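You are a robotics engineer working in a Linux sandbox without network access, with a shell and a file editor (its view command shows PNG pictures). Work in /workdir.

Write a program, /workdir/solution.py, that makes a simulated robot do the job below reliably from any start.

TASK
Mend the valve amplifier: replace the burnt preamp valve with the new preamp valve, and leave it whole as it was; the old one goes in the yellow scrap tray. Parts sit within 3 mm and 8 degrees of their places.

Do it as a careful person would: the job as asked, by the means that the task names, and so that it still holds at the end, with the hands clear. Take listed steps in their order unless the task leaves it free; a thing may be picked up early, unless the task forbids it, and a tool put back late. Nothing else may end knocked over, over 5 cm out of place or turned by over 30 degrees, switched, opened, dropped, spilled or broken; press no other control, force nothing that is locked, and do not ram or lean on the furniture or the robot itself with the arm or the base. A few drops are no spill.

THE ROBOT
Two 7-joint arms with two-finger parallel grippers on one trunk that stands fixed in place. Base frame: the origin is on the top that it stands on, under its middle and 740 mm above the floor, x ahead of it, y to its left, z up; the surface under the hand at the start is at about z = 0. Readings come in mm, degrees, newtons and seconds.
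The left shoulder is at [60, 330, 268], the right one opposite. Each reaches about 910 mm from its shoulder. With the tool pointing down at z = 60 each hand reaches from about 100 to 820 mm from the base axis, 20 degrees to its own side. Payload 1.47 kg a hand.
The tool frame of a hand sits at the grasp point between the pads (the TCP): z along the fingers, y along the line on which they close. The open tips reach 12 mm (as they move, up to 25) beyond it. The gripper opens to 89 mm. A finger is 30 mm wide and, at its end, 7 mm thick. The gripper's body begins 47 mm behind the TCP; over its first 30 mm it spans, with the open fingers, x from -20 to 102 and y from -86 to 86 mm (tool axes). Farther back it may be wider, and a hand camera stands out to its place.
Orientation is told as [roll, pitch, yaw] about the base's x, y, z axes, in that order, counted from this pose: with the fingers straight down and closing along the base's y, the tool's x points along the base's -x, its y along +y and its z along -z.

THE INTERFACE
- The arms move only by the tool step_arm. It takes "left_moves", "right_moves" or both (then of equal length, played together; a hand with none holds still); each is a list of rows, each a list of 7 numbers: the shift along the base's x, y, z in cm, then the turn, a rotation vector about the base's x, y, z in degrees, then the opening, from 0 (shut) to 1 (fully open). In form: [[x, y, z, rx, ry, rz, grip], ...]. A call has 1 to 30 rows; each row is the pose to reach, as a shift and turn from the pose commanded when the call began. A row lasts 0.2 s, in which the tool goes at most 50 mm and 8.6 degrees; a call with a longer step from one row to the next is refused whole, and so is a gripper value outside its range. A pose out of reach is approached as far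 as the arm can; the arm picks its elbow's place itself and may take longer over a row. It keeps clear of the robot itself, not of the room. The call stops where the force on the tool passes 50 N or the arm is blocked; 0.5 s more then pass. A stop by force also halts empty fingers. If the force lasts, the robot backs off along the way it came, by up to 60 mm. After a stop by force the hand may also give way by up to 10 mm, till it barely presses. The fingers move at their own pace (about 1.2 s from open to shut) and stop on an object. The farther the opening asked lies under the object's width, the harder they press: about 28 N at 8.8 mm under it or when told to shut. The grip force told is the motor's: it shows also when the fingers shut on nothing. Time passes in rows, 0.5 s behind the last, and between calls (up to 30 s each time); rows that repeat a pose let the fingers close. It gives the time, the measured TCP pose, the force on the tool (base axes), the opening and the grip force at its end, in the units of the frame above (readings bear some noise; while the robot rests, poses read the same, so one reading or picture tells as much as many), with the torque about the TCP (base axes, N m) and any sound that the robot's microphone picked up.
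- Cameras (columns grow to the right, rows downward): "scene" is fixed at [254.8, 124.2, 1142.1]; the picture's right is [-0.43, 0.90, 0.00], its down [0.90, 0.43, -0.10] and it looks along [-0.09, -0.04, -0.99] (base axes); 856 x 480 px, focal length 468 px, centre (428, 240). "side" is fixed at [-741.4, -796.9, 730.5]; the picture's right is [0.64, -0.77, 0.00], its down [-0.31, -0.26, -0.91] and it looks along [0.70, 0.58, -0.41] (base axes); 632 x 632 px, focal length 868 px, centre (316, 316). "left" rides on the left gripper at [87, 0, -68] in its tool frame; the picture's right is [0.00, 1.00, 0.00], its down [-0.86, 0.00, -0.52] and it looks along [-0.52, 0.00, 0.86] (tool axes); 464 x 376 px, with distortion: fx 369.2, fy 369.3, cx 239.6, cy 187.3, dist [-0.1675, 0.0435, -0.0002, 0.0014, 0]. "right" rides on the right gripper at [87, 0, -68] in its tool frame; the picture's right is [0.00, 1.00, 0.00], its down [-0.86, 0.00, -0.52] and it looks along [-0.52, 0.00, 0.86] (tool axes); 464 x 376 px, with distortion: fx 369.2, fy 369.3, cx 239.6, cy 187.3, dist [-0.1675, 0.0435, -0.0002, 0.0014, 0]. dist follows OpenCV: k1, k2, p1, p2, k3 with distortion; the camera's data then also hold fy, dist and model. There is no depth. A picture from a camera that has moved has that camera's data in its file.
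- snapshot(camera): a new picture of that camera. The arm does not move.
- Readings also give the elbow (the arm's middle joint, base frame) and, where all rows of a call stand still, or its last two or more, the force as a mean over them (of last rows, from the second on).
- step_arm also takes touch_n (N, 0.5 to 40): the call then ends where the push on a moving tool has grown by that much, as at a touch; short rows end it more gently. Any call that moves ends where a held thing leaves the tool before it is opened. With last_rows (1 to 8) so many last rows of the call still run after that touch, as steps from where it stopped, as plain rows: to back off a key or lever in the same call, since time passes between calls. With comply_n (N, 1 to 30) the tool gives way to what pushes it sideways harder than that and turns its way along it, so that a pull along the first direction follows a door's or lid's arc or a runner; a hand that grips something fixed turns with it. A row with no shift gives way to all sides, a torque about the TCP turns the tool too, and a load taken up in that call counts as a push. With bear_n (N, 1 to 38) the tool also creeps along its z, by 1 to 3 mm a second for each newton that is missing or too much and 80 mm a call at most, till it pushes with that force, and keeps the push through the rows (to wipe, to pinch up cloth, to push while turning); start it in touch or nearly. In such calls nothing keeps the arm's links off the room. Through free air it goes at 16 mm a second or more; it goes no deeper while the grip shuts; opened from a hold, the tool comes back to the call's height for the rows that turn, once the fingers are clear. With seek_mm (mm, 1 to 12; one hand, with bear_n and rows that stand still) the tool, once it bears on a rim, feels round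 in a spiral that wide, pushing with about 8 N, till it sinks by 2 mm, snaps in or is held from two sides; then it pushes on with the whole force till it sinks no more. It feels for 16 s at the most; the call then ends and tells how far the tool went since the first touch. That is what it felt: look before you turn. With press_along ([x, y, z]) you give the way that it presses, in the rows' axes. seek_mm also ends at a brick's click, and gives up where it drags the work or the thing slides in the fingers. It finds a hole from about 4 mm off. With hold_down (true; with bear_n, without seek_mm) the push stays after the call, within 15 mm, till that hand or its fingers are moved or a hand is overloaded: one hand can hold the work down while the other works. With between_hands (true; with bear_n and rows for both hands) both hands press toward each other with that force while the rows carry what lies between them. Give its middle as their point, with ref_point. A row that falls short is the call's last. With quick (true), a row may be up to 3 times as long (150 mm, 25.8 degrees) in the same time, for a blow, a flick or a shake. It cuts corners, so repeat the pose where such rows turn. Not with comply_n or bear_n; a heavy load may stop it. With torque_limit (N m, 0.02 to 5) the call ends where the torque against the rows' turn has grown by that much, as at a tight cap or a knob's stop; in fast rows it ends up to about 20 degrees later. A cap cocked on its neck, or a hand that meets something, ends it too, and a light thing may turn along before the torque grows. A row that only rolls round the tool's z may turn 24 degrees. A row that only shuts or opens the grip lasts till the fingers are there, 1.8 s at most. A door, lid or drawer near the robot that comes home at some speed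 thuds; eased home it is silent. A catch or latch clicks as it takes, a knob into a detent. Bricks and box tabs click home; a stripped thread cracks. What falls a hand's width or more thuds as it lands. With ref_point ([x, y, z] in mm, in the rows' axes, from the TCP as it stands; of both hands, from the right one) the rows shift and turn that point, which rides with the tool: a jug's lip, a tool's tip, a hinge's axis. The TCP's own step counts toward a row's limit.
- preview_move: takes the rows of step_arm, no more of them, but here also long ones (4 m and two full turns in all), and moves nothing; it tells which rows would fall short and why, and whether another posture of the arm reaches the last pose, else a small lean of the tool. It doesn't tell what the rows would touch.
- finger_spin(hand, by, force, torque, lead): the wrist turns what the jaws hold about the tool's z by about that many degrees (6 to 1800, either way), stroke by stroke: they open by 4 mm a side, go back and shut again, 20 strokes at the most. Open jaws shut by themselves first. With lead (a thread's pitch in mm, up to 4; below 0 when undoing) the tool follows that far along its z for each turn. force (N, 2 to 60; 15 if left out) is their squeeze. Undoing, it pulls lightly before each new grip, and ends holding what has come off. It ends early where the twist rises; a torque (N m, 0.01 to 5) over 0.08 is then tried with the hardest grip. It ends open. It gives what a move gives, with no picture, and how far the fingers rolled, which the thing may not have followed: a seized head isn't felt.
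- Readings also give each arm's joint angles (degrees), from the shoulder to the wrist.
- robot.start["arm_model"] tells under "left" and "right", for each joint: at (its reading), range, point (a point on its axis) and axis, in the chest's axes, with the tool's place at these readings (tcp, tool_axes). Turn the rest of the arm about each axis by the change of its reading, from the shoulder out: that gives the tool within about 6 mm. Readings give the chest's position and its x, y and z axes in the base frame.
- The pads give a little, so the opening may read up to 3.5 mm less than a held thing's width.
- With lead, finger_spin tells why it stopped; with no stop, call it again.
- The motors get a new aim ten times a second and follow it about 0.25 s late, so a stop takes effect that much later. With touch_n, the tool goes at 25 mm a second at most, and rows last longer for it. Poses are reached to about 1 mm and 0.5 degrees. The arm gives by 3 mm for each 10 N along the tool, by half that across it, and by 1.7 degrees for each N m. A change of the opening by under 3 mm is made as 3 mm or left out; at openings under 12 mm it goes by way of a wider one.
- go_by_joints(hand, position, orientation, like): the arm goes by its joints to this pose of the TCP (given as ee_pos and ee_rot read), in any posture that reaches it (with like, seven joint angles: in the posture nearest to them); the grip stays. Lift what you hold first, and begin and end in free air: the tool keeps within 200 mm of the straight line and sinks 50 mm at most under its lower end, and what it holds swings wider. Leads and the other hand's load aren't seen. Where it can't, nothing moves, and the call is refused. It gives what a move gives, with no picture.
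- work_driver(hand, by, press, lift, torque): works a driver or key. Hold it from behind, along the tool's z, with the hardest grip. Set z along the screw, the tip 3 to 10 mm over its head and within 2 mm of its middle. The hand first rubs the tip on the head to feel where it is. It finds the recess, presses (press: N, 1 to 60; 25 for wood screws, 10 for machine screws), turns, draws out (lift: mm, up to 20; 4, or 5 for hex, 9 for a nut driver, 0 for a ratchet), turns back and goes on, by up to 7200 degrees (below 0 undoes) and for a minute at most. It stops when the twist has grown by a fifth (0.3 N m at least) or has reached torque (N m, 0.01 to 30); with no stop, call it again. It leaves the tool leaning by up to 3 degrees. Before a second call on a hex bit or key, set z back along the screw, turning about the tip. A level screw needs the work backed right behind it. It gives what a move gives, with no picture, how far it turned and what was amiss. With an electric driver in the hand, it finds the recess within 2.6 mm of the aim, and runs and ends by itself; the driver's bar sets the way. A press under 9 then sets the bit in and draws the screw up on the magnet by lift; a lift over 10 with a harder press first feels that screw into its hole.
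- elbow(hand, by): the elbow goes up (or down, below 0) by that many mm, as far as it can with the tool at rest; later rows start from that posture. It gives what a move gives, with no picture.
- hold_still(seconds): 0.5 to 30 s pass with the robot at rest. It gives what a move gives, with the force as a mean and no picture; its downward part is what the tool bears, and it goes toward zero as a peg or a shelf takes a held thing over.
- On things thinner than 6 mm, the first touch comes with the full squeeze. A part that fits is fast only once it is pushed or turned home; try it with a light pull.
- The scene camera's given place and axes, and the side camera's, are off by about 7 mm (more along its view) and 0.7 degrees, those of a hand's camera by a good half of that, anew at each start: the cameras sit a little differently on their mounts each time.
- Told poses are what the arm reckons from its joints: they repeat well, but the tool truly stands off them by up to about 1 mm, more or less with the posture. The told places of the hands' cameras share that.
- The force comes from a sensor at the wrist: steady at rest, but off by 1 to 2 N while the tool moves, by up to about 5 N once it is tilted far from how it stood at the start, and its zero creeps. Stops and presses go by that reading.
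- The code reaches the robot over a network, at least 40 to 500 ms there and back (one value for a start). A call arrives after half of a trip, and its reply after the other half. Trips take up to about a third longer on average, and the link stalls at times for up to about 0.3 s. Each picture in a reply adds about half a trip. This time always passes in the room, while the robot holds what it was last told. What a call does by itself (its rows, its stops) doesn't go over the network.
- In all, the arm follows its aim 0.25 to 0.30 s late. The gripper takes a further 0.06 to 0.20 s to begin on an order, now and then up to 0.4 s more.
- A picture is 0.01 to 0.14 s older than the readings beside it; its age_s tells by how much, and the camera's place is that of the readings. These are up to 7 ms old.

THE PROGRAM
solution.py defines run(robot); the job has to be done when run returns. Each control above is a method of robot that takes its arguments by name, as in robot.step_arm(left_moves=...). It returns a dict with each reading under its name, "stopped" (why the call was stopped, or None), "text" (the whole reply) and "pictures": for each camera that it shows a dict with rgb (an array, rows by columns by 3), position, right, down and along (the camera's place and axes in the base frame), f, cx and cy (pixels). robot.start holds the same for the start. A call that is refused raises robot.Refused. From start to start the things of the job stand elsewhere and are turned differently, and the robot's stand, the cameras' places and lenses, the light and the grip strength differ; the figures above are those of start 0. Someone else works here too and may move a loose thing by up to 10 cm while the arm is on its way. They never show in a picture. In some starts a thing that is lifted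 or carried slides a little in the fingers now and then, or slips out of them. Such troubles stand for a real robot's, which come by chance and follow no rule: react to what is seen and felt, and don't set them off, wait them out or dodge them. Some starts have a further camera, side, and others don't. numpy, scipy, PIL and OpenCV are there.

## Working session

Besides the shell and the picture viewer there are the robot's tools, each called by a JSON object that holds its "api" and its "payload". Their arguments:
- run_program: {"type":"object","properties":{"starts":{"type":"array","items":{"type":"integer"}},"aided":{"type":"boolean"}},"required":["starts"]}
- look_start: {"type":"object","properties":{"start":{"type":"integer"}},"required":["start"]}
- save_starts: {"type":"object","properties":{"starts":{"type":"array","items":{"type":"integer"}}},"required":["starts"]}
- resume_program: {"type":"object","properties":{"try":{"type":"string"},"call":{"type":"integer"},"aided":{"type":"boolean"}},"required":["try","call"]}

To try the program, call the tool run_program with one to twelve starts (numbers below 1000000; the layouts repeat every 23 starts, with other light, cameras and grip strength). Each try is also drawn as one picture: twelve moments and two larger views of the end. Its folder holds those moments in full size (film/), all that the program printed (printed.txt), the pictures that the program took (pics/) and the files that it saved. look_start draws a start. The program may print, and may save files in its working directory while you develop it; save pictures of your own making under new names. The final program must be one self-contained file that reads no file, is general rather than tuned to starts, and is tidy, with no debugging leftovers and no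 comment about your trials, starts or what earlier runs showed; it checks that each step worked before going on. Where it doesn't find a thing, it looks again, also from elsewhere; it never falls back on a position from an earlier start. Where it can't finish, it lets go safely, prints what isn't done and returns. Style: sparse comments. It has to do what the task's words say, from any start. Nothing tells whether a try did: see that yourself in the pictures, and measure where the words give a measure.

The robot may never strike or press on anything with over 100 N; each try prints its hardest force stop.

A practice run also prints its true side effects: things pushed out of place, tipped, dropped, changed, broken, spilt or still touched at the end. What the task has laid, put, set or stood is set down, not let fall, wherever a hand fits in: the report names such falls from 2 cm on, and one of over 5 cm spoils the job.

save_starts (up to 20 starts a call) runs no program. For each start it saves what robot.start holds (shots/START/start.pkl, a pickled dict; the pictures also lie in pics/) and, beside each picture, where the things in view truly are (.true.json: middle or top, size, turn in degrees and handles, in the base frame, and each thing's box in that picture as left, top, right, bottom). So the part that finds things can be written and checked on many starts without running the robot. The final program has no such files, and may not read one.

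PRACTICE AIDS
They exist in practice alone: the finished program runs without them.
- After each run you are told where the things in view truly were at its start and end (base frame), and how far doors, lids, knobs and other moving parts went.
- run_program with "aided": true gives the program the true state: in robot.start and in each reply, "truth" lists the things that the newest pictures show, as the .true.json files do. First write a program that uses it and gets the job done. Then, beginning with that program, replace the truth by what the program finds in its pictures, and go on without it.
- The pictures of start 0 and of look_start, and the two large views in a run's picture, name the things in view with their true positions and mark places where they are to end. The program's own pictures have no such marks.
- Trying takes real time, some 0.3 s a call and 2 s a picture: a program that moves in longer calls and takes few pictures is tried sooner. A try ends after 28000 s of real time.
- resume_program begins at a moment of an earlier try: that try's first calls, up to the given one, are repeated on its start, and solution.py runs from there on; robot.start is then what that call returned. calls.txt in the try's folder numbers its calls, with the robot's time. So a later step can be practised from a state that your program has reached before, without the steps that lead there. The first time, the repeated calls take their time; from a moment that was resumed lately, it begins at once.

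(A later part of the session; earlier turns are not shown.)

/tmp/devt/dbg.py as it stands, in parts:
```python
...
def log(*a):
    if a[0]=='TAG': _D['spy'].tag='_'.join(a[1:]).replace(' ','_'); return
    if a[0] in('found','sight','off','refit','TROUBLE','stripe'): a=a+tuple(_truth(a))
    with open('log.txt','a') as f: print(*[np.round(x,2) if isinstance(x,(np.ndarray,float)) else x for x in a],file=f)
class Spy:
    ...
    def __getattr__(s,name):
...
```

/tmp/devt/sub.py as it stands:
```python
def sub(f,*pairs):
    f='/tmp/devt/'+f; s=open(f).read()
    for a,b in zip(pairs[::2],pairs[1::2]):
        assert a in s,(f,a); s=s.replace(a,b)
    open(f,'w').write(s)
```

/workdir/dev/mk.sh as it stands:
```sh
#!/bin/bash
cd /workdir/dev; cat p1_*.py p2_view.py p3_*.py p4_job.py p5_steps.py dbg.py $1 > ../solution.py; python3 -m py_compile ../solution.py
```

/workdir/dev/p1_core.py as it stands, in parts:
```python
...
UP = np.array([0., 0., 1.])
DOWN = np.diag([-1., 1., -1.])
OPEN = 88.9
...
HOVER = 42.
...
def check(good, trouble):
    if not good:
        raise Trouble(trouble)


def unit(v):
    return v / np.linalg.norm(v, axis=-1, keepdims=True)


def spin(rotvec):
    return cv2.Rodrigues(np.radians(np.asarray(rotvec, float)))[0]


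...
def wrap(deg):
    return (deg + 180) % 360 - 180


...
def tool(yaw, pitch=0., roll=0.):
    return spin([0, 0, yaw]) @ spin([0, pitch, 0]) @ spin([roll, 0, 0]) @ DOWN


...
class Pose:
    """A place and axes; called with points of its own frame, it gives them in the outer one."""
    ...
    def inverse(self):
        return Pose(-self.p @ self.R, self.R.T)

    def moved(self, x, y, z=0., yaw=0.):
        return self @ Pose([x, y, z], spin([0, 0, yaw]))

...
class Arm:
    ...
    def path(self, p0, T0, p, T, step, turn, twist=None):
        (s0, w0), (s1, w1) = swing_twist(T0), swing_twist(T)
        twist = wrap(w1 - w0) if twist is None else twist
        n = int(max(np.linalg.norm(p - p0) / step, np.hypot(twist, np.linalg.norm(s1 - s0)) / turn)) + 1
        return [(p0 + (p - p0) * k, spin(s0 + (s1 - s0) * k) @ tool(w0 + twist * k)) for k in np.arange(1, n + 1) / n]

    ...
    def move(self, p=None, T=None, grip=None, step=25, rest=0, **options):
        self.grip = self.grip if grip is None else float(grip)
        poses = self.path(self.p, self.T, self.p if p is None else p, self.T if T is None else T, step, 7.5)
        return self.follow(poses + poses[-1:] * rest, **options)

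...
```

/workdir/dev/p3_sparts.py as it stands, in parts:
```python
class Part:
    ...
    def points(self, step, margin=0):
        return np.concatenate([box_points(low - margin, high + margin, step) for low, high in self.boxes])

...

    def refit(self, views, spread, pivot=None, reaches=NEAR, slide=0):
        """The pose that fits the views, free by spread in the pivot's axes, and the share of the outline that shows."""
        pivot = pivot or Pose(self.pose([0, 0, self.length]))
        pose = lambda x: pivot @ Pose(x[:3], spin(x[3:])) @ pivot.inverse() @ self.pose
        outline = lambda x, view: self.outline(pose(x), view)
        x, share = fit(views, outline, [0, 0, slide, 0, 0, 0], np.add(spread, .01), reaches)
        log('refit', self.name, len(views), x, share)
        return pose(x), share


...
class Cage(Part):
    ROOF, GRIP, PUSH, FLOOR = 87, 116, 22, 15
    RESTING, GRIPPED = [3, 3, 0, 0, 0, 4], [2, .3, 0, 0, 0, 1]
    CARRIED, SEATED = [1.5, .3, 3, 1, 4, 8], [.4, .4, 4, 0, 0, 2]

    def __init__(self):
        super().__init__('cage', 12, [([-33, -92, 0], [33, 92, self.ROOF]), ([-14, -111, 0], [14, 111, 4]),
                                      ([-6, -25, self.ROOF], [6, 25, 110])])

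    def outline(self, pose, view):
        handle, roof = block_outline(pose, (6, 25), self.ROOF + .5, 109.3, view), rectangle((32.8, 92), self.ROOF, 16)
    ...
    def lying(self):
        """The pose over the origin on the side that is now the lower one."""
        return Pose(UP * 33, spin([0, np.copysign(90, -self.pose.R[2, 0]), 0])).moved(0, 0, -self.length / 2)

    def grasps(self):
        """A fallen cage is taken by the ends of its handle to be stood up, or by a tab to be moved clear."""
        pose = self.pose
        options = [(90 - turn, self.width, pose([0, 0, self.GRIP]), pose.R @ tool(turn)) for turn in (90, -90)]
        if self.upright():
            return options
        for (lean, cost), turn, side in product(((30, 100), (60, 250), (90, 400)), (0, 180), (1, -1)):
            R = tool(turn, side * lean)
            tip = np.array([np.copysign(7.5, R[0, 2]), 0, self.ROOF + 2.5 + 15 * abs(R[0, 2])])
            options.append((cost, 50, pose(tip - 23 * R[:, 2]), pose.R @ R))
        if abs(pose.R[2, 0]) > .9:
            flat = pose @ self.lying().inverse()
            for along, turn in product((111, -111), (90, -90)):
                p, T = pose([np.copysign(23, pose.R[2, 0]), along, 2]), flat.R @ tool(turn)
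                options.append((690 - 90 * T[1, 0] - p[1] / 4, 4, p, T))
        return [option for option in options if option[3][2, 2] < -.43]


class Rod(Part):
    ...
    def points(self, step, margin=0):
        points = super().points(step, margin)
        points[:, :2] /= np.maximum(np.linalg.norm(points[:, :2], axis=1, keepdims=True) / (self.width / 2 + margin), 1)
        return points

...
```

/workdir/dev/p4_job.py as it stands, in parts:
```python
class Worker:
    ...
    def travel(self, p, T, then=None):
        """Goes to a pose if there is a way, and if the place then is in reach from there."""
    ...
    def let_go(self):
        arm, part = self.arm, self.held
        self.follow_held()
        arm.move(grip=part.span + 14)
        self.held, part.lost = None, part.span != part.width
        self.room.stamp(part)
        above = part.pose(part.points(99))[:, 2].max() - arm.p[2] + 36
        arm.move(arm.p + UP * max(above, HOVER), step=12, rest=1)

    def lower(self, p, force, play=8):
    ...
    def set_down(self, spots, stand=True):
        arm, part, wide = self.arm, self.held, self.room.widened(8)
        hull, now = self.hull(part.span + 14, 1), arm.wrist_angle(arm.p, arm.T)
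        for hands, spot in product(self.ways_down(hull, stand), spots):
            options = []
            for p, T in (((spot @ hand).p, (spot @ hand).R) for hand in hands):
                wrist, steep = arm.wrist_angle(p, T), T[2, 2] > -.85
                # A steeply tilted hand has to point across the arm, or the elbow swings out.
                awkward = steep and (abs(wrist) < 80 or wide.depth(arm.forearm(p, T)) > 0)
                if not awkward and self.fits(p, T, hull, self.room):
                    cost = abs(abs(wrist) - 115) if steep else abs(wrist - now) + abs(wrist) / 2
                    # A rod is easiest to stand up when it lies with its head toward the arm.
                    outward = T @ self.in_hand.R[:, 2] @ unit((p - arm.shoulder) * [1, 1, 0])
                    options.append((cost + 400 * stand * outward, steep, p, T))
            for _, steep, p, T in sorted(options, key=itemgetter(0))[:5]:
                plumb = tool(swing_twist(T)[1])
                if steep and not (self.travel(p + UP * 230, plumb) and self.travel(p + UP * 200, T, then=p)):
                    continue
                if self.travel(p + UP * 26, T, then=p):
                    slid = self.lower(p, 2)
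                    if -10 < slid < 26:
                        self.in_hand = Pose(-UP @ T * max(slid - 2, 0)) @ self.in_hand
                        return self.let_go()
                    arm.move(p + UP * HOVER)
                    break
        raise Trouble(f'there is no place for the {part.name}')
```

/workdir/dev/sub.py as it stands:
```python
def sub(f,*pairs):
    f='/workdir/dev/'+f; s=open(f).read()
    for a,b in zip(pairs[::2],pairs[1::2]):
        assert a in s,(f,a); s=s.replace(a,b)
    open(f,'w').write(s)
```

```bash
cd /workdir/runs; for d in 044_* 045_* 048_*; do echo "$d $(grep -m1 PLAN $d/log.txt) $(grep -m1 DROP $d/log.txt) $(grep -A14 -m1 DROP $d/log.txt | grep -o '| T.*' | tail -1) $(tail -1 $d/printed.txt | cut -c1-25)"; done; sed -n 20,45p 049_start320/log.txt | cut -c1-150
```

```text
044_start271 PLAN [[np.str_('new valve'), 0, 20], [np.str_('shield'), 1, 17]] DROP new valve [183.2, 62.8, 175.9] | T [169.0, 50.0, 71.0] 54.0 90 Not done: put the shield 
044_start273 PLAN [[np.str_('shield'), 0, 21], [np.str_('burnt valve'), 0, 33]] DROP shield [177.1, 217.5, 167.8] | T [165.0, 207.0, 89.0] -43.0 0 The amplifier is mended.
044_start274 PLAN [[np.str_('shield'), 0, 25], [np.str_('new valve'), 0, 15]] DROP shield [270.0, 233.8, 78.4] | T [269.0, 235.0, 29.0] -45.0 2 The amplifier is mended.
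044_start275 PLAN [[np.str_('burnt valve'), 0, 31], [np.str_('shield'), 0, 10]] DROP shield [134.8, 75.2, 165.1] | T [135.0, 76.0, 90.0] -86.0 0 Not done: put the burnt v
044_start276 PLAN [[np.str_('burnt valve'), 0, 26], [np.str_('new valve'), 0, 18]] DROP burnt valve [252.6, -338.2, 183.4]  Not done: put the burnt v
044_start277 PLAN [[np.str_('shield'), 0, 10], [np.str_('burnt valve'), 0, 30]] DROP shield [134.9, 76.1, 165.5] | T [135.0, 77.0, 90.0] -87.0 0 The amplifier is mended.
044_start278 PLAN [[np.str_('burnt valve'), 0, 17], [np.str_('new valve'), 0, 27]] DROP burnt valve [254.2, -10.9, 183.4]  The amplifier is mended.
044_start279 PLAN [[np.str_('shield'), 0, 16], [np.str_('new valve'), 0, 27]] DROP shield [141.2, 167.9, 192.4] | T [162.0, 174.0, 73.0] 14.0 90 Not done: fit the new val
044_start280 PLAN [[np.str_('burnt valve'), 0, 29], [np.str_('shield'), 0, 11]] DROP shield [134.5, 126.9, 172.9] | T [135.0, 126.0, 90.0] -90.0 0 Not done: put the burnt v
044_start281 PLAN [[np.str_('burnt valve'), 0, 29], [np.str_('new valve'), 0, 10]] DROP burnt valve [306.2, -332.0, 127.6]  The amplifier is mended.
045_start282 PLAN [['cage', 1, 23]] DROP cage [133.9, 68.9, 276.0] | T [124.0, 126.0, 115.0] -72.0 0 The amplifier is mended.
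045_start283 PLAN [['cage', 0, 25]] DROP cage [217.2, 273.9, 258.1] | T [210.0, 244.0, 109.0] -91.0 36 Not done: take the cage o
045_start284 PLAN [['cage', 0, 21]] DROP cage [180.0, 158.3, 257.9] | T [50.0, 204.0, 47.0] -166.0 141 Not done: take the cage o
045_start285 PLAN [['cage', 1, 14]] DROP cage [229.0, 302.0, 219.4] | T [329.0, 332.0, 33.0] -93.0 90 The amplifier is mended.
045_start286 PLAN [['cage', 1, 15]] DROP cage [241.3, 319.3, 259.5] | T [323.0, 331.0, 33.0] -89.0 90 The amplifier is mended.
045_start287 PLAN [['cage', 0, 26]] DROP cage [234.1, 309.1, 210.3] | T [311.0, 287.0, 33.0] -90.0 90 Not done: take the cage o
045_start288 PLAN [['cage', 0, 31]] DROP cage [288.0, 481.8, 147.5] | T [190.0, 434.0, 33.0] -95.0 90 The amplifier is mended.
045_start289 PLAN [['cage', 0, 24]] DROP cage [243.0, 321.8, 258.4] | T [289.0, 239.0, 33.0] -72.0 90 Not done: take the cage o
045_start290 PLAN [['cage', 1, 15]] DROP cage [221.9, 272.4, 250.3] | T [186.0, 298.0, 63.0] -92.0 39 Not done: put the cage ba
045_start291 PLAN [['cage', 0, 21]] DROP cage [181.3, 159.1, 259.0] | T [78.0, 207.0, 49.0] -175.0 145 Not done: take the cage o
045_start292 PLAN [['cage', 1, 15]] DROP cage [221.4, 278.9, 243.5] | T [230.0, 305.0, 55.0] -90.0 0 The amplifier is mended.
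045_start293 PLAN [['cage', 0, 18]] DROP cage [160.1, 91.9, 274.7] | T [143.0, 45.0, 119.0] -89.0 3 Not done: take the cage o
048_start283 PLAN [['cage', 1, 21]] DROP cage [193.4, 202.1, 259.7] | T [207.0, 260.0, 86.0] -90.0 17 The amplifier is mended.
048_start286 PLAN [['cage', 1, 15]] DROP cage [240.2, 318.9, 259.7] | T [236.0, 340.0, 55.0] -89.0 0 The amplifier is mended.
048_start287 PLAN [['cage', 0, 19]] DROP cage [134.7, 20.4, 182.0] | T [294.0, 482.0, 55.0] -89.0 0 The amplifier is mended.
048_start289 PLAN [['cage', 0, 24]] DROP cage [243.8, 321.3, 258.3] | T [302.0, 214.0, 33.0] -72.0 90 The amplifier is mended.
048_start290 PLAN [['cage', 1, 28]] DROP cage [134.9, 20.0, 266.8] | T [135.0, 20.0, 116.0] -90.0 0 The amplifier is mended.
048_start293 PLAN [['cage', 0, 25]] DROP cage [226.7, 287.1, 234.3] | T [216.0, 271.0, 84.0] -93.0 17 The amplifier is mended.
048_start306 PLAN [['cage', 0, 30]] DROP cage [269.4, 410.5, 209.1] | T [180.0, 398.0, 33.0] -94.0 90 The amplifier is mended.
048_start307 PLAN [['cage', 0, 24]] DROP cage [219.0, 266.5, 259.2] | T [206.0, 196.0, 110.0] -95.0 36 The amplifier is mended.
048_start308 PLAN [['cage', 0, 32]] DROP cage [290.6, 489.1, 145.7] | T [282.0, 463.0, 55.0] -91.0 0 The amplifier is mended.
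048_start309 PLAN [['cage', 1, 26]] DROP cage [135.2, 68.7, 266.1] | T [135.0, 70.0, 116.0] -90.0 0 The amplifier is mended.
048_start310 PLAN [['cage', 0, 17]] DROP cage [135.2, 20.6, 276.3] | T [135.0, 20.0, 116.0] -90.0 0 The amplifier is mended.
048_start311 PLAN [['cage', 0, 19]] DROP cage [172.8, 128.6, 275.4] | T [82.0, 69.0, 121.0] -78.0 59 The amplifier is mended.
18 snap cage_round
align [-0.51 -0.85  0.09 -0.04 -0.04 -0.13] [135.12  19.92  -0.  ] 0.7
refit amplifier 3 [-9.24  0.9  -0.    0.    0.    1.97] 0.64 | T [135.0, 20.0, 115.0] -90.0 0
refit amplifier 3 [ 1.22  3.28 -0.    0.   -0.    2.06] 0.36 | T [135.0, 20.0, 115.0] -90.0 0
amp 0.5450002 [135.28  19.93  -0.  ] 0.64
tray 0.95893735 [ 264. -333.    0.] 2.0
board 0.57237387 [ 111. -198.    0.]
19 step l t 31.7 [138.3, -3.7, 273.8] [0.0, 0.0, 90.0] F [0.2, 0.4, -0.2] M [-0.06, 0.03, 0.0] w 30.0 J [113, -31, -29, 134, -15, 74, 1]  ['head pan, 
21 step l t 33.3 [134.4, 20.0, 218.3] [0.0, 0.0, 90.0] F [0.1, 0.1, -0.4] M [-0.01, 0.01, 0.0] w 30.0 J [111, -34, -30, 145, -18, 66, 3]  ['head pan, 
grasp 0.0 30 [135.13  19.91 176.  ] [ 0.   -0.   90.04] 42.0
22 snap cage_over
refit cage 1 [-0.15  0.51 -0.   -0.    0.    0.35] 0.86 | T [135.0, 20.0, 115.0] -90.0 0
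23 step l t 34.5 [135.1, 20.7, 218.5] [0.0, 0.0, 90.5] F [0.0, 0.1, -0.1] M [-0.02, 0.0, 0.0] w 30.0 J [111, -34, -30, 145, -18, 66, 3]  ['head pan, t
24 step l t 37.2 [134.8, 20.6, 175.8] [0.0, 0.0, 90.5] F [0.2, 0.1, -0.4] M [-0.02, 0.02, 0.0] w 30.0 J [110, -31, -32, 150, -19, 58, 2] {'touch_n': 4
25 step l t 38.7 [135.1, 20.6, 175.8] [-0.1, 0.0, 90.2] F [2.0, 0.3, -0.2] M [-0.02, 0.06, -0.16] w 11.9 J [110, -31, -32, 150, -19, 58, 2]  ['head pa
26 snap cage_grip
refit cage 1 [ 0.11 -0.29  0.    0.    0.    0.03] 0.41 | T [135.0, 20.0, 115.0] -90.0 0
27 step l t 43.2 [134.8, 20.9, 276.4] [-0.1, 0.0, 90.5] F [0.2, 0.3, -3.3] M [-0.05, 0.02, 0.0] w 11.9 J [111, -36, -27, 137, -16, 76, 3]  ['head pan,
29 step l t 48.2 [290.5, 489.2, 141.5] [-0.2, 0.0, 89.9] F [0.2, 0.1, -3.4] M [-0.02, 0.02, 0.0] w 11.9 J [49, -98, -63, 153, -69, 109, -65]  ['head p
30 step l t 51.0 [291.2, 489.1, 115.8] [-0.1, 0.0, 89.9] F [0.2, 0.1, -3.1] M [-0.02, 0.02, 0.0] w 11.9 J [45, -95, -68, 155, -72, 103, -67] {'touch_n
31 step l t 52.3 [291.3, 489.2, 115.8] [-0.1, 0.0, 89.9] F [0.2, 0.1, -0.2] M [-0.03, 0.03, 0.0] w 25.7 J [45, -95, -68, 155, -72, 103, -67]  ['head p
32 step l t 54.0 [291.1, 489.2, 157.9] [-0.2, 0.0, 89.9] F [-0.2, 0.2, -0.4] M [-0.04, -0.03, -0.01] w 25.7 J [48, -93, -60, 152, -65, 105, -67]  ['he
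33 step l t 55.2 [291.0, 489.3, 157.8] [-0.1, 0.0, 89.9] F [0.1, 0.3, -0.4] M [-0.05, 0.01, -0.01] w 39.6 J [48, -92, -60, 152, -65, 105, -67]  ['head
34 elbo l t 56.6 [291.0, 489.2, 157.7] [0.0, -0.1, 89.9] F [0.1, 0.4, -0.1] M [-0.07, 0.01, 0.0] w 39.6 J [33, -68, -58, 154, -53, 83, -78] {'by': 120
36 step l t 60.7 [134.4, 75.8, 154.7] [-0.1, -0.1, -0.2] F [0.0, 0.2, -0.2] M [-0.03, -0.01, -0.01] w 39.6 J [103, -42, -29, 161, -22, 59, -87]  ['hea
37 snap shield_over
```

```bash
cd /workdir/runs; cat 0[34]*/log.txt | grep "touch_n': 2" | python3 -c "
import sys,re,collections
c=collections.Counter()
for l in sys.stdin:
    m=re.findall(r'\[([^\]]*)\]',l); r=eval(m[1]); c[int(round(r[1]/15)*15)]+=1
print(sorted(c.items()))"
cd /workdir/dev; grep -n "lying\|span - 3\|part.span) < 3\|HOVER" p*.py; sed -n '/def reach_for/,/def carry/p' p4_job.py
```

```text
[(-60, 1), (-45, 70), (-30, 29), (-15, 32), (0, 484), (15, 18), (30, 9), (45, 6), (60, 11), (75, 19)]
p1_core.py:15:HOVER = 42.
p3_sparts.py:79:    def lying(self):
p3_sparts.py:94:            flat = pose @ self.lying().inverse()
p3_sparts.py:136:        """Grips that only lift a lying rod out of a tight place: by both ends, or close to one of them."""
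p4_job.py:172:                    yield cost, span, span + play, p, T, max(HOVER, overlap[overlap < TALL / 2].max() + 8)
p4_job.py:195:        check(abs(arm.width - part.span) < 3, f'the fingers missed the {part.name}')
p4_job.py:233:        arm.move(arm.p + UP * max(above, HOVER), step=12, rest=1)
p4_job.py:239:        check(arm.width > self.held.span - 3, f'the {self.held.name} slipped out')
p4_job.py:260:        """Tool poses that put the held part on the origin, turned every way: one list for standing, one for lying."""
p4_job.py:263:            hand = (part.lying() if self.in_hand.R[2, 2] > -.3 else Pose()) @ self.in_hand.inverse()
p4_job.py:270:            lying = R[2, 2] < .7
p4_job.py:271:            hand = Pose(UP * lying * part.width / 2 - R[:, 2] * [1, 1, 0] * part.length / 2, R) @ self.in_hand.inverse()
p4_job.py:272:            hand.p[2] += lying * np.clip(.5 - hand(hull)[:, 2].min(), 0, 14)
p4_job.py:299:                    arm.move(p + UP * HOVER)
p5_steps.py:148:        check(self.travel(p + HOVER * UP, self.socket.pose.R @ tool(0)), 'the socket is out of reach')
p5_steps.py:349:        if part and arm.width < part.span - 3:
    def reach_for(self, part):
        """Brings the open hand over the best grip, and returns its place."""
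        tried = []
        for _, part.span, opening, p, T, height in sorted(self.grip_options(part), key=itemgetter(0)):
            if len(tried) < 40 and (opening, id(T)) not in tried:
                tried.append((opening, id(T)))
                if opening != self.arm.grip:
                    self.arm.move(grip=opening)
                if self.travel(p + height * UP, T, then=p):
                    log('grasp', _, opening, p, rotvec(T @ DOWN), height)
                    return p
        part.lost = True
        raise Trouble(f'the {part.name} is out of reach')

    def take_hold(self, part, p, T):
        arm = self.arm
        part.misses.append((p, T))
        arm.move(np.r_[p[:2], arm.p[2]], T, rest=1)
        arm.move(p, step=5, rest=1, touch_n=4)
        check(np.linalg.norm(arm.pos - p) < 4, f'the fingers met something over the {part.name}')
        arm.move(grip=0)
        check(abs(arm.width - part.span) < 3, f'the fingers missed the {part.name}')
        part.misses.clear()

    def carry(self, part, height):
```

```bash
cd /workdir/dev; cat > /tmp/w3.py <<'EOF'
import sys; sys.path.insert(0,'/workdir/dev')
from sub import sub
sub('p3_sparts.py',
'''    def lying(self):
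        """The pose over the origin on the side that is now the lower one."""
        return Pose(UP * 33, spin([0, np.copysign(90, -self.pose.R[2, 0]), 0])).moved(0, 0, -self.length / 2)
''','''    def way_out(self, T):
        """The steepest way up that runs along the pads."""
        return unit(UP - T[2, 1] * T[:, 1])

    def rolled(self, angle, side):
        """The pose that rests over the origin, rolled about the long axis so that the given side is up."""
        pose = Pose(R=spin([0, np.copysign(angle, -side), 0])).moved(0, 0, -self.length / 2)
        return Pose(-UP * pose(self.points(99))[:, 2].min()) @ pose
''',
'''        """A fallen cage is taken by the ends of its handle to be stood up, or by a tab to be moved clear."""
''','''        """A fallen cage is stood up by the ends of its handle, rolled over by a wall, or moved clear by a tab."""
''',
'''        if abs(pose.R[2, 0]) > .9:
            flat = pose @ self.lying().inverse()
''','''        for side, along, turn, lean in product((32, -32), (0, 30, -30), (90, -90), (0, 20, -20)):
            cost = 550 + abs(along) + 2 * abs(lean) - 3 * side * pose.R[2, 0]
            options.append((cost, self.WALL, pose([side, along, 4]), pose.R @ DOWN @ tool(turn, lean)))
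        if abs(pose.R[2, 0]) > .9:
            flat = pose @ self.rolled(90, pose.R[2, 0]).inverse()
''',
"    ROOF, GRIP, PUSH, FLOOR = 87, 116, 22, 15\n","    ROOF, WALL, GRIP, PUSH, FLOOR = 87, 2, 116, 22, 15\n",
'''    def refit(self, views''','''    def way_out(self, T):
        return UP

    def refit(self, views''')
sub('p4_job.py',
"self.travel(p + height * UP, T, then=p)","self.travel(p + height * part.way_out(T), T, then=p)",
'''        arm = self.arm
        part.misses.append((p, T))
        arm.move(np.r_[p[:2], arm.p[2]], T, rest=1)
''','''        arm, way = self.arm, part.way_out(T)
        part.misses.append((p, T))
        arm.move(p + way * (arm.p[2] - p[2]) / way[2], T, rest=1)
''',
"check(abs(arm.width - part.span) < 3, f'the fingers missed","check(self.holds(part) and arm.width < part.span + 3, f'the fingers missed",
"    def take_hold(self","""    def holds(self, part):
        return self.arm.width > max(part.span - 3, .5)

    def take_hold(self""",
"check(arm.width > self.held.span - 3,","check(self.holds(self.held),",
'''        above = part.pose(part.points(99))[:, 2].max() - arm.p[2] + 36
        arm.move(arm.p + UP * max(above, HOVER), step=12, rest=1)
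''','''        above, way = part.pose(part.points(99))[:, 2].max() - arm.p[2] + 36, part.way_out(arm.T)
        arm.move(arm.p + way * max(above, HOVER) / way[2], step=12, rest=1)
''',
'''            hand = (part.lying() if self.in_hand.R[2, 2] > -.3 else Pose()) @ self.in_hand.inverse()
''','''            hand = self.in_hand.inverse()
            if hand.R[2, 2] > -.3:
                hand = (part.rolled(120, hand.p[0]) if part.span == part.WALL else part.rolled(90, -hand.R[0, 2])) @ hand
''',
'''                awkward = steep and (abs(wrist) < 80 or wide''','''                across = abs(wrap(wrist + 90 * round(T[2, 1])))
                awkward = steep and (across < 80 or wide''',
"abs(abs(wrist) - 115)","abs(across - 115)")
sub('p5_steps.py',"if part and arm.width < part.span - 3:","if part and not self.holds(part):")
EOF
python3 /tmp/w3.py; sed -n '/def ways_down/,$p' p4_job.py; sed -n '/^class Cage/,/^class Rod/p' p3_sparts.py
```

```text
    def ways_down(self, hull, stand):
        """Tool poses that put the held part on the origin, turned every way: one list for standing, one for lying."""
        part = self.held
        if not isinstance(part, Rod):
            hand = self.in_hand.inverse()
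            if hand.R[2, 2] > -.3:
                hand = (part.rolled(120, hand.p[0]) if part.span == part.WALL else part.rolled(90, -hand.R[0, 2])) @ hand
            return [[hand], [Pose().moved(0, 0, 0, yaw) @ hand for yaw in range(0, 360, 15) if part.span != part.width]]
        x, _, z = self.in_hand.R[:, 2]
        lean, ways = np.degrees(np.arctan2(x, -z)), []
        pitches = [lean, lean - 90 * np.sign(lean)] if part.span == part.width else [0]
        for pitch in pitches if stand else sorted(pitches, key=abs):
            R = tool(0, pitch) @ self.in_hand.R
            lying = R[2, 2] < .7
            hand = Pose(UP * lying * part.width / 2 - R[:, 2] * [1, 1, 0] * part.length / 2, R) @ self.in_hand.inverse()
            hand.p[2] += lying * np.clip(.5 - hand(hull)[:, 2].min(), 0, 14)
            ways.append([Pose().moved(0, 0, 0, yaw) @ hand for yaw in range(0, 360, 15) if abs(pitch) < 72])
        return ways

    def set_down(self, spots, stand=True):
        arm, part, wide = self.arm, self.held, self.room.widened(8)
        hull, now = self.hull(part.span + 14, 1), arm.wrist_angle(arm.p, arm.T)
        for hands, spot in product(self.ways_down(hull, stand), spots):
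            options = []
            for p, T in (((spot @ hand).p, (spot @ hand).R) for hand in hands):
                wrist, steep = arm.wrist_angle(p, T), T[2, 2] > -.85
                # A steeply tilted hand has to point across the arm, or the elbow swings out.
                across = abs(wrap(wrist + 90 * round(T[2, 1])))
                awkward = steep and (across < 80 or wide.depth(arm.forearm(p, T)) > 0)
                if not awkward and self.fits(p, T, hull, self.room):
                    cost = abs(across - 115) if steep else abs(wrist - now) + abs(wrist) / 2
                    # A rod is easiest to stand up when it lies with its head toward the arm.
                    outward = T @ self.in_hand.R[:, 2] @ unit((p - arm.shoulder) * [1, 1, 0])
                    options.append((cost + 400 * stand * outward, steep, p, T))
            for _, steep, p, T in sorted(options, key=itemgetter(0))[:5]:
                plumb = tool(swing_twist(T)[1])
                if steep and not (self.travel(p + UP * 230, plumb) and self.travel(p + UP * 200, T, then=p)):
                    continue
                if self.travel(p + UP * 26, T, then=p):
                    slid = self.lower(p, 2)
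                    if -10 < slid < 26:
                        self.in_hand = Pose(-UP @ T * max(slid - 2, 0)) @ self.in_hand
                        return self.let_go()
                    arm.move(p + UP * HOVER)
                    break
        raise Trouble(f'there is no place for the {part.name}')
class Cage(Part):
    ROOF, WALL, GRIP, PUSH, FLOOR = 87, 2, 116, 22, 15
    RESTING, GRIPPED = [3, 3, 0, 0, 0, 4], [2, .3, 0, 0, 0, 1]
    CARRIED, SEATED = [1.5, .3, 3, 1, 4, 8], [.4, .4, 4, 0, 0, 2]

    def __init__(self):
        super().__init__('cage', 12, [([-33, -92, 0], [33, 92, self.ROOF]), ([-14, -111, 0], [14, 111, 4]),
                                      ([-6, -25, self.ROOF], [6, 25, 110])])

    def outline(self, pose, view):
        handle, roof = block_outline(pose, (6, 25), self.ROOF + .5, 109.3, view), rectangle((32.8, 92), self.ROOF, 16)
        return [(side, WARMER) for side in handle] + [(pose(side), None) for side in roof]

    def way_out(self, T):
        """The steepest way up that runs along the pads."""
        return unit(UP - T[2, 1] * T[:, 1])

    def rolled(self, angle, side):
        """The pose that rests over the origin, rolled about the long axis so that the given side is up."""
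        pose = Pose(R=spin([0, np.copysign(angle, -side), 0])).moved(0, 0, -self.length / 2)
        return Pose(-UP * pose(self.points(99))[:, 2].min()) @ pose

    def grasps(self):
        """A fallen cage is stood up by the ends of its handle, rolled over by a wall, or moved clear by a tab."""
        pose = self.pose
        options = [(90 - turn, self.width, pose([0, 0, self.GRIP]), pose.R @ tool(turn)) for turn in (90, -90)]
        if self.upright():
            return options
        for (lean, cost), turn, side in product(((30, 100), (60, 250), (90, 400)), (0, 180), (1, -1)):
            R = tool(turn, side * lean)
            tip = np.array([np.copysign(7.5, R[0, 2]), 0, self.ROOF + 2.5 + 15 * abs(R[0, 2])])
            options.append((cost, 50, pose(tip - 23 * R[:, 2]), pose.R @ R))
        for side, along, turn, lean in product((32, -32), (0, 30, -30), (90, -90), (0, 20, -20)):
            cost = 550 + abs(along) + 2 * abs(lean) - 3 * side * pose.R[2, 0]
            options.append((cost, self.WALL, pose([side, along, 4]), pose.R @ DOWN @ tool(turn, lean)))
        if abs(pose.R[2, 0]) > .9:
            flat = pose @ self.rolled(90, pose.R[2, 0]).inverse()
            for along, turn in product((111, -111), (90, -90)):
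                p, T = pose([np.copysign(23, pose.R[2, 0]), along, 2]), flat.R @ tool(turn)
                options.append((690 - 90 * T[1, 0] - p[1] / 4, 4, p, T))
        return [option for option in options if option[3][2, 2] < -.43]


class Rod(Part):
```

```bash
cd /workdir/dev; python3 - <<'EOF'
from sub import sub
sub('p4_job.py','''            if hand.R[2, 2] > -.3:
                hand = (part.rolled(120, hand.p[0]) if part.span == part.WALL else part.rolled(90, -hand.R[0, 2])) @ hand
            return [[hand], [Pose().moved(0, 0, 0, yaw) @ hand for yaw in range(0, 360, 15) if part.span != part.width]]
''','''            if part.span == part.WALL:
                hand = part.rolled(120, hand.p[0]) @ hand
            elif hand.R[2, 2] > -.3:
                hand = part.rolled(90, -hand.R[0, 2]) @ hand
            return [[hand], [Pose().moved(0, 0, 0, yaw) @ hand for yaw in range(0, 360, 15) if part.span != part.width]]
''')
EOF
cat > hook_cage2.py <<'EOF'

def hook(job):
    rng=np.random.default_rng(int(job.robot.start['pictures']['left']['rgb'].sum()))
    spy=job.robot; real=spy.__getattr__('step_arm')
    plan=[rng.uniform(118,150)]
    log('PLAN',plan)
    def step(**kw):
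        part=job.held; rows=kw['left_moves']
        if plan and part is job.cage and len(kw)==1 and rows[0][6]==0 and len(rows)>2:
            ys=job.arm.p[1]+10*np.array(rows)[:,1]-job.amp.pose.p[1]
            if ys.max()>plan[0]:
                k=max(int(np.argmin(abs(ys-plan[0])))-1,0); plan.clear()
                rows=rows[:k]+[r[:6]+[(part.span+12)/OPEN] for r in (rows+rows[-1:]*2)[k:k+2]]
                real(left_moves=rows); o=real(left_moves=[[0,0,0,0,0,0,0]]); log('DROP',part.name,o['left_ee_pos'])
                return dict(o,stopped='left the tool')
        return real(**kw)
    spy.step_arm=step
    job.take_shield_off=job.fit_new_valve=job.put_shield_on=lambda:None
    job.scrap_old_valve=lambda:None
EOF
./mk.sh hook_cage2.py
```

```text
(no output)
```

{"api": "run_program", "payload": {"starts": [324,325,326,327,328,329], "aided": true}}

```text
start 324: the program ran to its end; ended at 135 s after 79 calls; force stops 0; side effects: none; picture: runs/051_start324/film.png
truly, at the start (base frame, mm): new preamp valve middle [115.0, -221.0, 39.0], turned 76.0 degrees; valve cage middle [135.0, 70.0, 115.0], turned -90.0 degrees; yellow scrap tray top [265.0, -282.0, 4.0], turned 90.0 degrees; amplifier leaflet middle [466.0, 230.0, 133.0], turned -84.0 degrees; blue mini plug middle [374.0, -172.0, 5.0], turned 90.0 degrees; blue mini plug middle [374.0, -138.0, 5.0], turned 90.0 degrees; blue mini plug middle [374.0, -208.0, 5.0], turned 90.0 degrees; blue mini plug middle [374.0, -102.0, 5.0], turned 90.0 degrees; blue mini plug middle [374.0, -242.0, 5.0], turned 90.0 degrees; blue harness lead middle [449.0, -189.0, 2.0]; blue harness lead middle [449.0, -119.0, 2.0]; blue mini plug middle [374.0, -278.0, 5.0], turned 90.0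 degrees; valve amplifier middle [158.0, 70.0, 59.0], turned -90.0 degrees; blue harness lead middle [449.0, -259.0, 2.0]; yellow scrap tray middle [265.0, -282.0, 13.0], turned -90.0 degrees
truly, at the end (base frame, mm): new preamp valve middle [115.0, -221.0, 39.0], turned 76.0 degrees; valve cage middle [135.0, 70.0, 115.0], turned -90.0 degrees; yellow scrap tray top [265.0, -282.0, 4.0], turned 90.0 degrees; valve amplifier middle [158.0, 70.0, 59.0], turned -90.0 degrees; spare valve board middle [127.0, -186.0, 11.0], turned -105.0 degrees; blue mini plug middle [374.0, -102.0, 5.0], turned 90.0 degrees; amplifier leaflet middle [466.0, 230.0, 133.0], turned -84.0 degrees; blue mini plug middle [374.0, -138.0, 5.0], turned 90.0 degrees
Trouble: the arm was stopped on its way.
The amplifier is mended.

start 325: the program ran to its end; ended at 261 s after 134 calls; force stops 0; side effects: am cage is still touched; picture: runs/051_start325/film.png
truly, at the start (base frame, mm): new preamp valve middle [148.0, -101.0, 27.0], turned -39.0 degrees; power valve middle [135.0, 70.0, 100.0], turned -90.0 degrees; rectifier valve middle [135.0, 14.0, 96.0], turned -90.0 degrees; valve shield middle [135.0, 126.0, 89.0], turned -90.0 degrees; valve cage middle [135.0, 70.0, 115.0], turned -90.0 degrees; yellow scrap tray top [265.0, -282.0, 4.0], turned 90.0 degrees; amplifier leaflet middle [450.0, 165.0, 133.0], turned -97.0 degrees; valve amplifier middle [158.0, 70.0, 59.0], turned -90.0 degrees; blue mini plug middle [374.0, -102.0, 5.0], turned 90.0 degrees
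truly, at the end (base frame, mm): new preamp valve middle [148.0, -101.0, 27.0], turned -39.0 degrees; power valve middle [135.0, 70.0, 100.0], turned -90.0 degrees; rectifier valve middle [135.0, 14.0, 96.0], turned -90.0 degrees; valve shield middle [135.0, 125.0, 90.0], turned -73.0 degrees; valve cage middle [138.0, 191.0, 128.0], turned -91.0 degrees; yellow scrap tray top [265.0, -282.0, 4.0], turned 90.0 degrees; valve amplifier middle [158.0, 70.0, 59.0], turned -90.0 degrees
Trouble: the arm was stopped on its way.
Trouble: the cage is out of reach.
Trouble: the cage is out of reach.
Trouble: the cage is out of reach.
Trouble: the cage is out of reach.
Trouble: the cage is out of reach.
Not done: take the cage off, take the shield off, put the burnt valve in the scrap tray, fit the new valve, put the shield back, put the cage back.

start 326: the program ran to its end; ended at 503 s after 237 calls; force stops 0; side effects: am cage on the floor; picture: runs/051_start326/film.png
truly, at the start (base frame, mm): new preamp valve middle [142.0, -214.0, 27.0], turned 44.0 degrees; valve cage middle [135.0, 70.0, 115.0], turned -90.0 degrees; yellow scrap tray top [265.0, -282.0, 4.0], turned 90.0 degrees; amplifier leaflet middle [453.0, 154.0, 133.0], turned -87.0 degrees; blue mini plug middle [374.0, -172.0, 5.0], turned 90.0 degrees; blue mini plug middle [374.0, -138.0, 5.0], turned 90.0 degrees; valve amplifier middle [158.0, 70.0, 59.0], turned -90.0 degrees; blue mini plug middle [374.0, -208.0, 5.0], turned 90.0 degrees; blue mini plug middle [374.0, -102.0, 5.0], turned 90.0 degrees; blue mini plug middle [374.0, -242.0, 5.0], turned 90.0 degrees; blue harness lead middle [449.0, -189.0, 2.0]; blue harness lead middle [449.0, -119.0, 2.0];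 blue mini plug middle [374.0, -278.0, 5.0], turned 90.0 degrees; blue harness lead middle [449.0, -259.0, 2.0]; yellow scrap tray middle [265.0, -282.0, 13.0], turned -90.0 degrees
truly, at the end (base frame, mm): new preamp valve middle [142.0, -214.0, 27.0], turned 44.0 degrees; power valve middle [134.0, 70.0, 100.0], turned -90.0 degrees; rectifier valve middle [135.0, 14.0, 96.0], turned -90.0 degrees; valve shield middle [135.0, 126.0, 89.0], turned -90.0 degrees; valve cage middle [-600.0, 357.0, -707.0], turned 44.0 degrees; yellow scrap tray top [265.0, -282.0, 4.0], turned 90.0 degrees; amplifier leaflet middle [453.0, 154.0, 133.0], turned -87.0 degrees; valve amplifier middle [158.0, 70.0, 59.0], turned -90.0 degrees
Trouble: the arm was stopped on its way.
Trouble: the cage is nowhere to be seen.
Trouble: the cage is nowhere to be seen.
Trouble: the cage is nowhere to be seen.
Trouble: the cage is nowhere to be seen.
Trouble: the cage is nowhere to be seen.
Not done: take the cage off, take the shield off, put the burnt valve in the scrap tray, fit the new valve, put the shield back, put the cage back.

start 327: the program ran to its end; ended at 285 s after 134 calls; force stops 0; side effects: none; picture: runs/051_start327/film.png
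truly, at the start (base frame, mm): new preamp valve middle [112.0, -139.0, 24.0], turned 14.0 degrees; valve cage middle [135.0, 20.0, 115.0], turned -90.0 degrees; yellow scrap tray top [265.0, -332.0, 4.0], turned 90.0 degrees; amplifier leaflet middle [443.0, 118.0, 133.0], turned -92.0 degrees; valve amplifier middle [158.0, 20.0, 59.0], turned -90.0 degrees; blue mini plug middle [374.0, -292.0, 5.0], turned 90.0 degrees; blue mini plug middle [374.0, -258.0, 5.0], turned 90.0 degrees; blue mini plug middle [374.0, -328.0, 5.0], turned 90.0 degrees; blue mini plug middle [374.0, -222.0, 5.0], turned 90.0 degrees; blue mini plug middle [374.0, -188.0, 5.0], turned 90.0 degrees; blue harness lead middle [449.0, -309.0, 2.0]; yellow scrap tray middle [265.0, -332.0, 13.0], turned -90.0 degrees; blue harness lead middle [449.0, -239.0, 2.0]; blue mini plug middle [374.0, -152.0, 5.0], turned 90.0 degrees; blue harness lead middle [449.0, -169.0, 2.0]
truly, at the end (base frame, mm): new preamp valve middle [112.0, -139.0, 24.0], turned 14.0 degrees; valve cage middle [135.0, 20.0, 115.0], turned -90.0 degrees; yellow scrap tray top [265.0, -332.0, 4.0], turned 90.0 degrees; valve amplifier middle [158.0, 20.0, 59.0], turned -90.0 degrees; spare valve board middle [88.0, -213.0, 11.0], turned -89.0 degrees; amplifier leaflet middle [443.0, 118.0, 133.0], turned -92.0 degrees; blue mini plug middle [374.0, -152.0, 5.0], turned 90.0 degrees; blue mini plug middle [374.0, -188.0, 5.0], turned 90.0 degrees
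Trouble: the arm was stopped on its way.
The amplifier is mended.

start 328: the program ran to its end; ended at 273 s after 141 calls; force stops 0; side effects: am cage is still touched; picture: runs/051_start328/film.png
truly, at the start (base frame, mm): new preamp valve middle [83.0, -166.0, 39.0], turned -61.0 degrees; power valve middle [135.0, 70.0, 100.0], turned -90.0 degrees; rectifier valve middle [135.0, 14.0, 96.0], turned -90.0 degrees; valve shield middle [135.0, 126.0, 89.0], turned -90.0 degrees; valve cage middle [135.0, 70.0, 115.0], turned -90.0 degrees; yellow scrap tray top [265.0, -282.0, 4.0], turned 90.0 degrees; amplifier leaflet middle [457.0, 176.0, 133.0], turned -93.0 degrees; blue mini plug middle [374.0, -138.0, 5.0], turned 90.0 degrees; blue mini plug middle [374.0, -102.0, 5.0], turned 90.0 degrees; valve amplifier middle [158.0, 70.0, 59.0], turned -90.0 degrees; blue mini plug middle [374.0, -172.0, 5.0], turned 90.0 degrees; blue mini plug middle [374.0, -208.0, 5.0], turned 90.0 degrees; blue harness lead middle [449.0, -120.0, 2.0]; blue harness lead middle [449.0, -190.0, 2.0]; blue mini plug middle [374.0, -242.0, 5.0], turned 90.0 degrees
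truly, at the end (base frame, mm): new preamp valve middle [83.0, -166.0, 39.0], turned -61.0 degrees; power valve middle [135.0, 70.0, 100.0], turned -90.0 degrees; rectifier valve middle [135.0, 14.0, 96.0], turned -90.0 degrees; valve shield middle [134.0, 125.0, 89.0], turned -92.0 degrees; valve cage middle [142.0, 192.0, 128.0], turned -90.0 degrees; yellow scrap tray top [265.0, -282.0, 4.0], turned 90.0 degrees; valve amplifier middle [158.0, 70.0, 59.0], turned -90.0 degrees
Trouble: the arm was stopped on its way.
Trouble: the cage is out of reach.
Trouble: the cage is out of reach.
Trouble: the cage is out of reach.
Trouble: the cage is out of reach.
Trouble: the cage is out of reach.
Not done: take the cage off, take the shield off, put the burnt valve in the scrap tray, fit the new valve, put the shield back, put the cage back.

start 329: the program ran to its end; ended at 534 s after 283 calls; force stops 0; side effects: none; picture: runs/051_start329/film.png
truly, at the start (base frame, mm): new preamp valve middle [67.0, -219.0, 39.0], turned -20.0 degrees; power valve middle [135.0, 20.0, 100.0], turned -90.0 degrees; rectifier valve middle [135.0, -36.0, 96.0], turned -90.0 degrees; valve shield middle [135.0, 76.0, 89.0], turned -90.0 degrees; valve cage middle [135.0, 20.0, 115.0], turned -90.0 degrees; yellow scrap tray top [265.0, -332.0, 4.0], turned 90.0 degrees; amplifier leaflet middle [456.0, 154.0, 133.0], turned -69.0 degrees; blue mini plug middle [374.0, -292.0, 5.0], turned 90.0 degrees; blue mini plug middle [374.0, -258.0, 5.0], turned 90.0 degrees; blue mini plug middle [374.0, -328.0, 5.0], turned 90.0 degrees; blue mini plug middle [374.0, -222.0, 5.0], turned 90.0 degrees; blue mini plug middle [374.0, -188.0, 5.0], turned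 90.0 degrees; blue harness lead middle [449.0, -309.0, 2.0]; valve amplifier middle [158.0, 20.0, 59.0], turned -90.0 degrees; blue harness lead middle [449.0, -239.0, 2.0]; yellow scrap tray middle [265.0, -332.0, 13.0], turned -90.0 degrees
truly, at the end (base frame, mm): new preamp valve middle [67.0, -219.0, 39.0], turned -20.0 degrees; power valve middle [135.0, 20.0, 100.0], turned -90.0 degrees; rectifier valve middle [135.0, -36.0, 96.0], turned -90.0 degrees; valve shield middle [135.0, 76.0, 89.0], turned -90.0 degrees; valve cage middle [135.0, 20.0, 115.0], turned -90.0 degrees; yellow scrap tray top [265.0, -332.0, 4.0], turned 90.0 degrees; valve amplifier middle [158.0, 20.0, 59.0], turned -90.0 degrees; spare valve board middle [102.0, -213.0, 11.0], turned -92.0 degrees; amplifier leaflet middle [456.0, 154.0, 133.0], turned -69.0 degrees; blue mini plug middle [374.0, -152.0, 5.0], turned 90.0 degrees; blue mini plug middle [374.0, -188.0, 5.0], turned 90.0 degrees
Trouble: the arm was stopped on its way.
Trouble: the cage did not come up.
Trouble: the fingers missed the cage.
Trouble: the fingers missed the cage.
Trouble: the arm was stopped on its way.
The amplifier is mended.
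```

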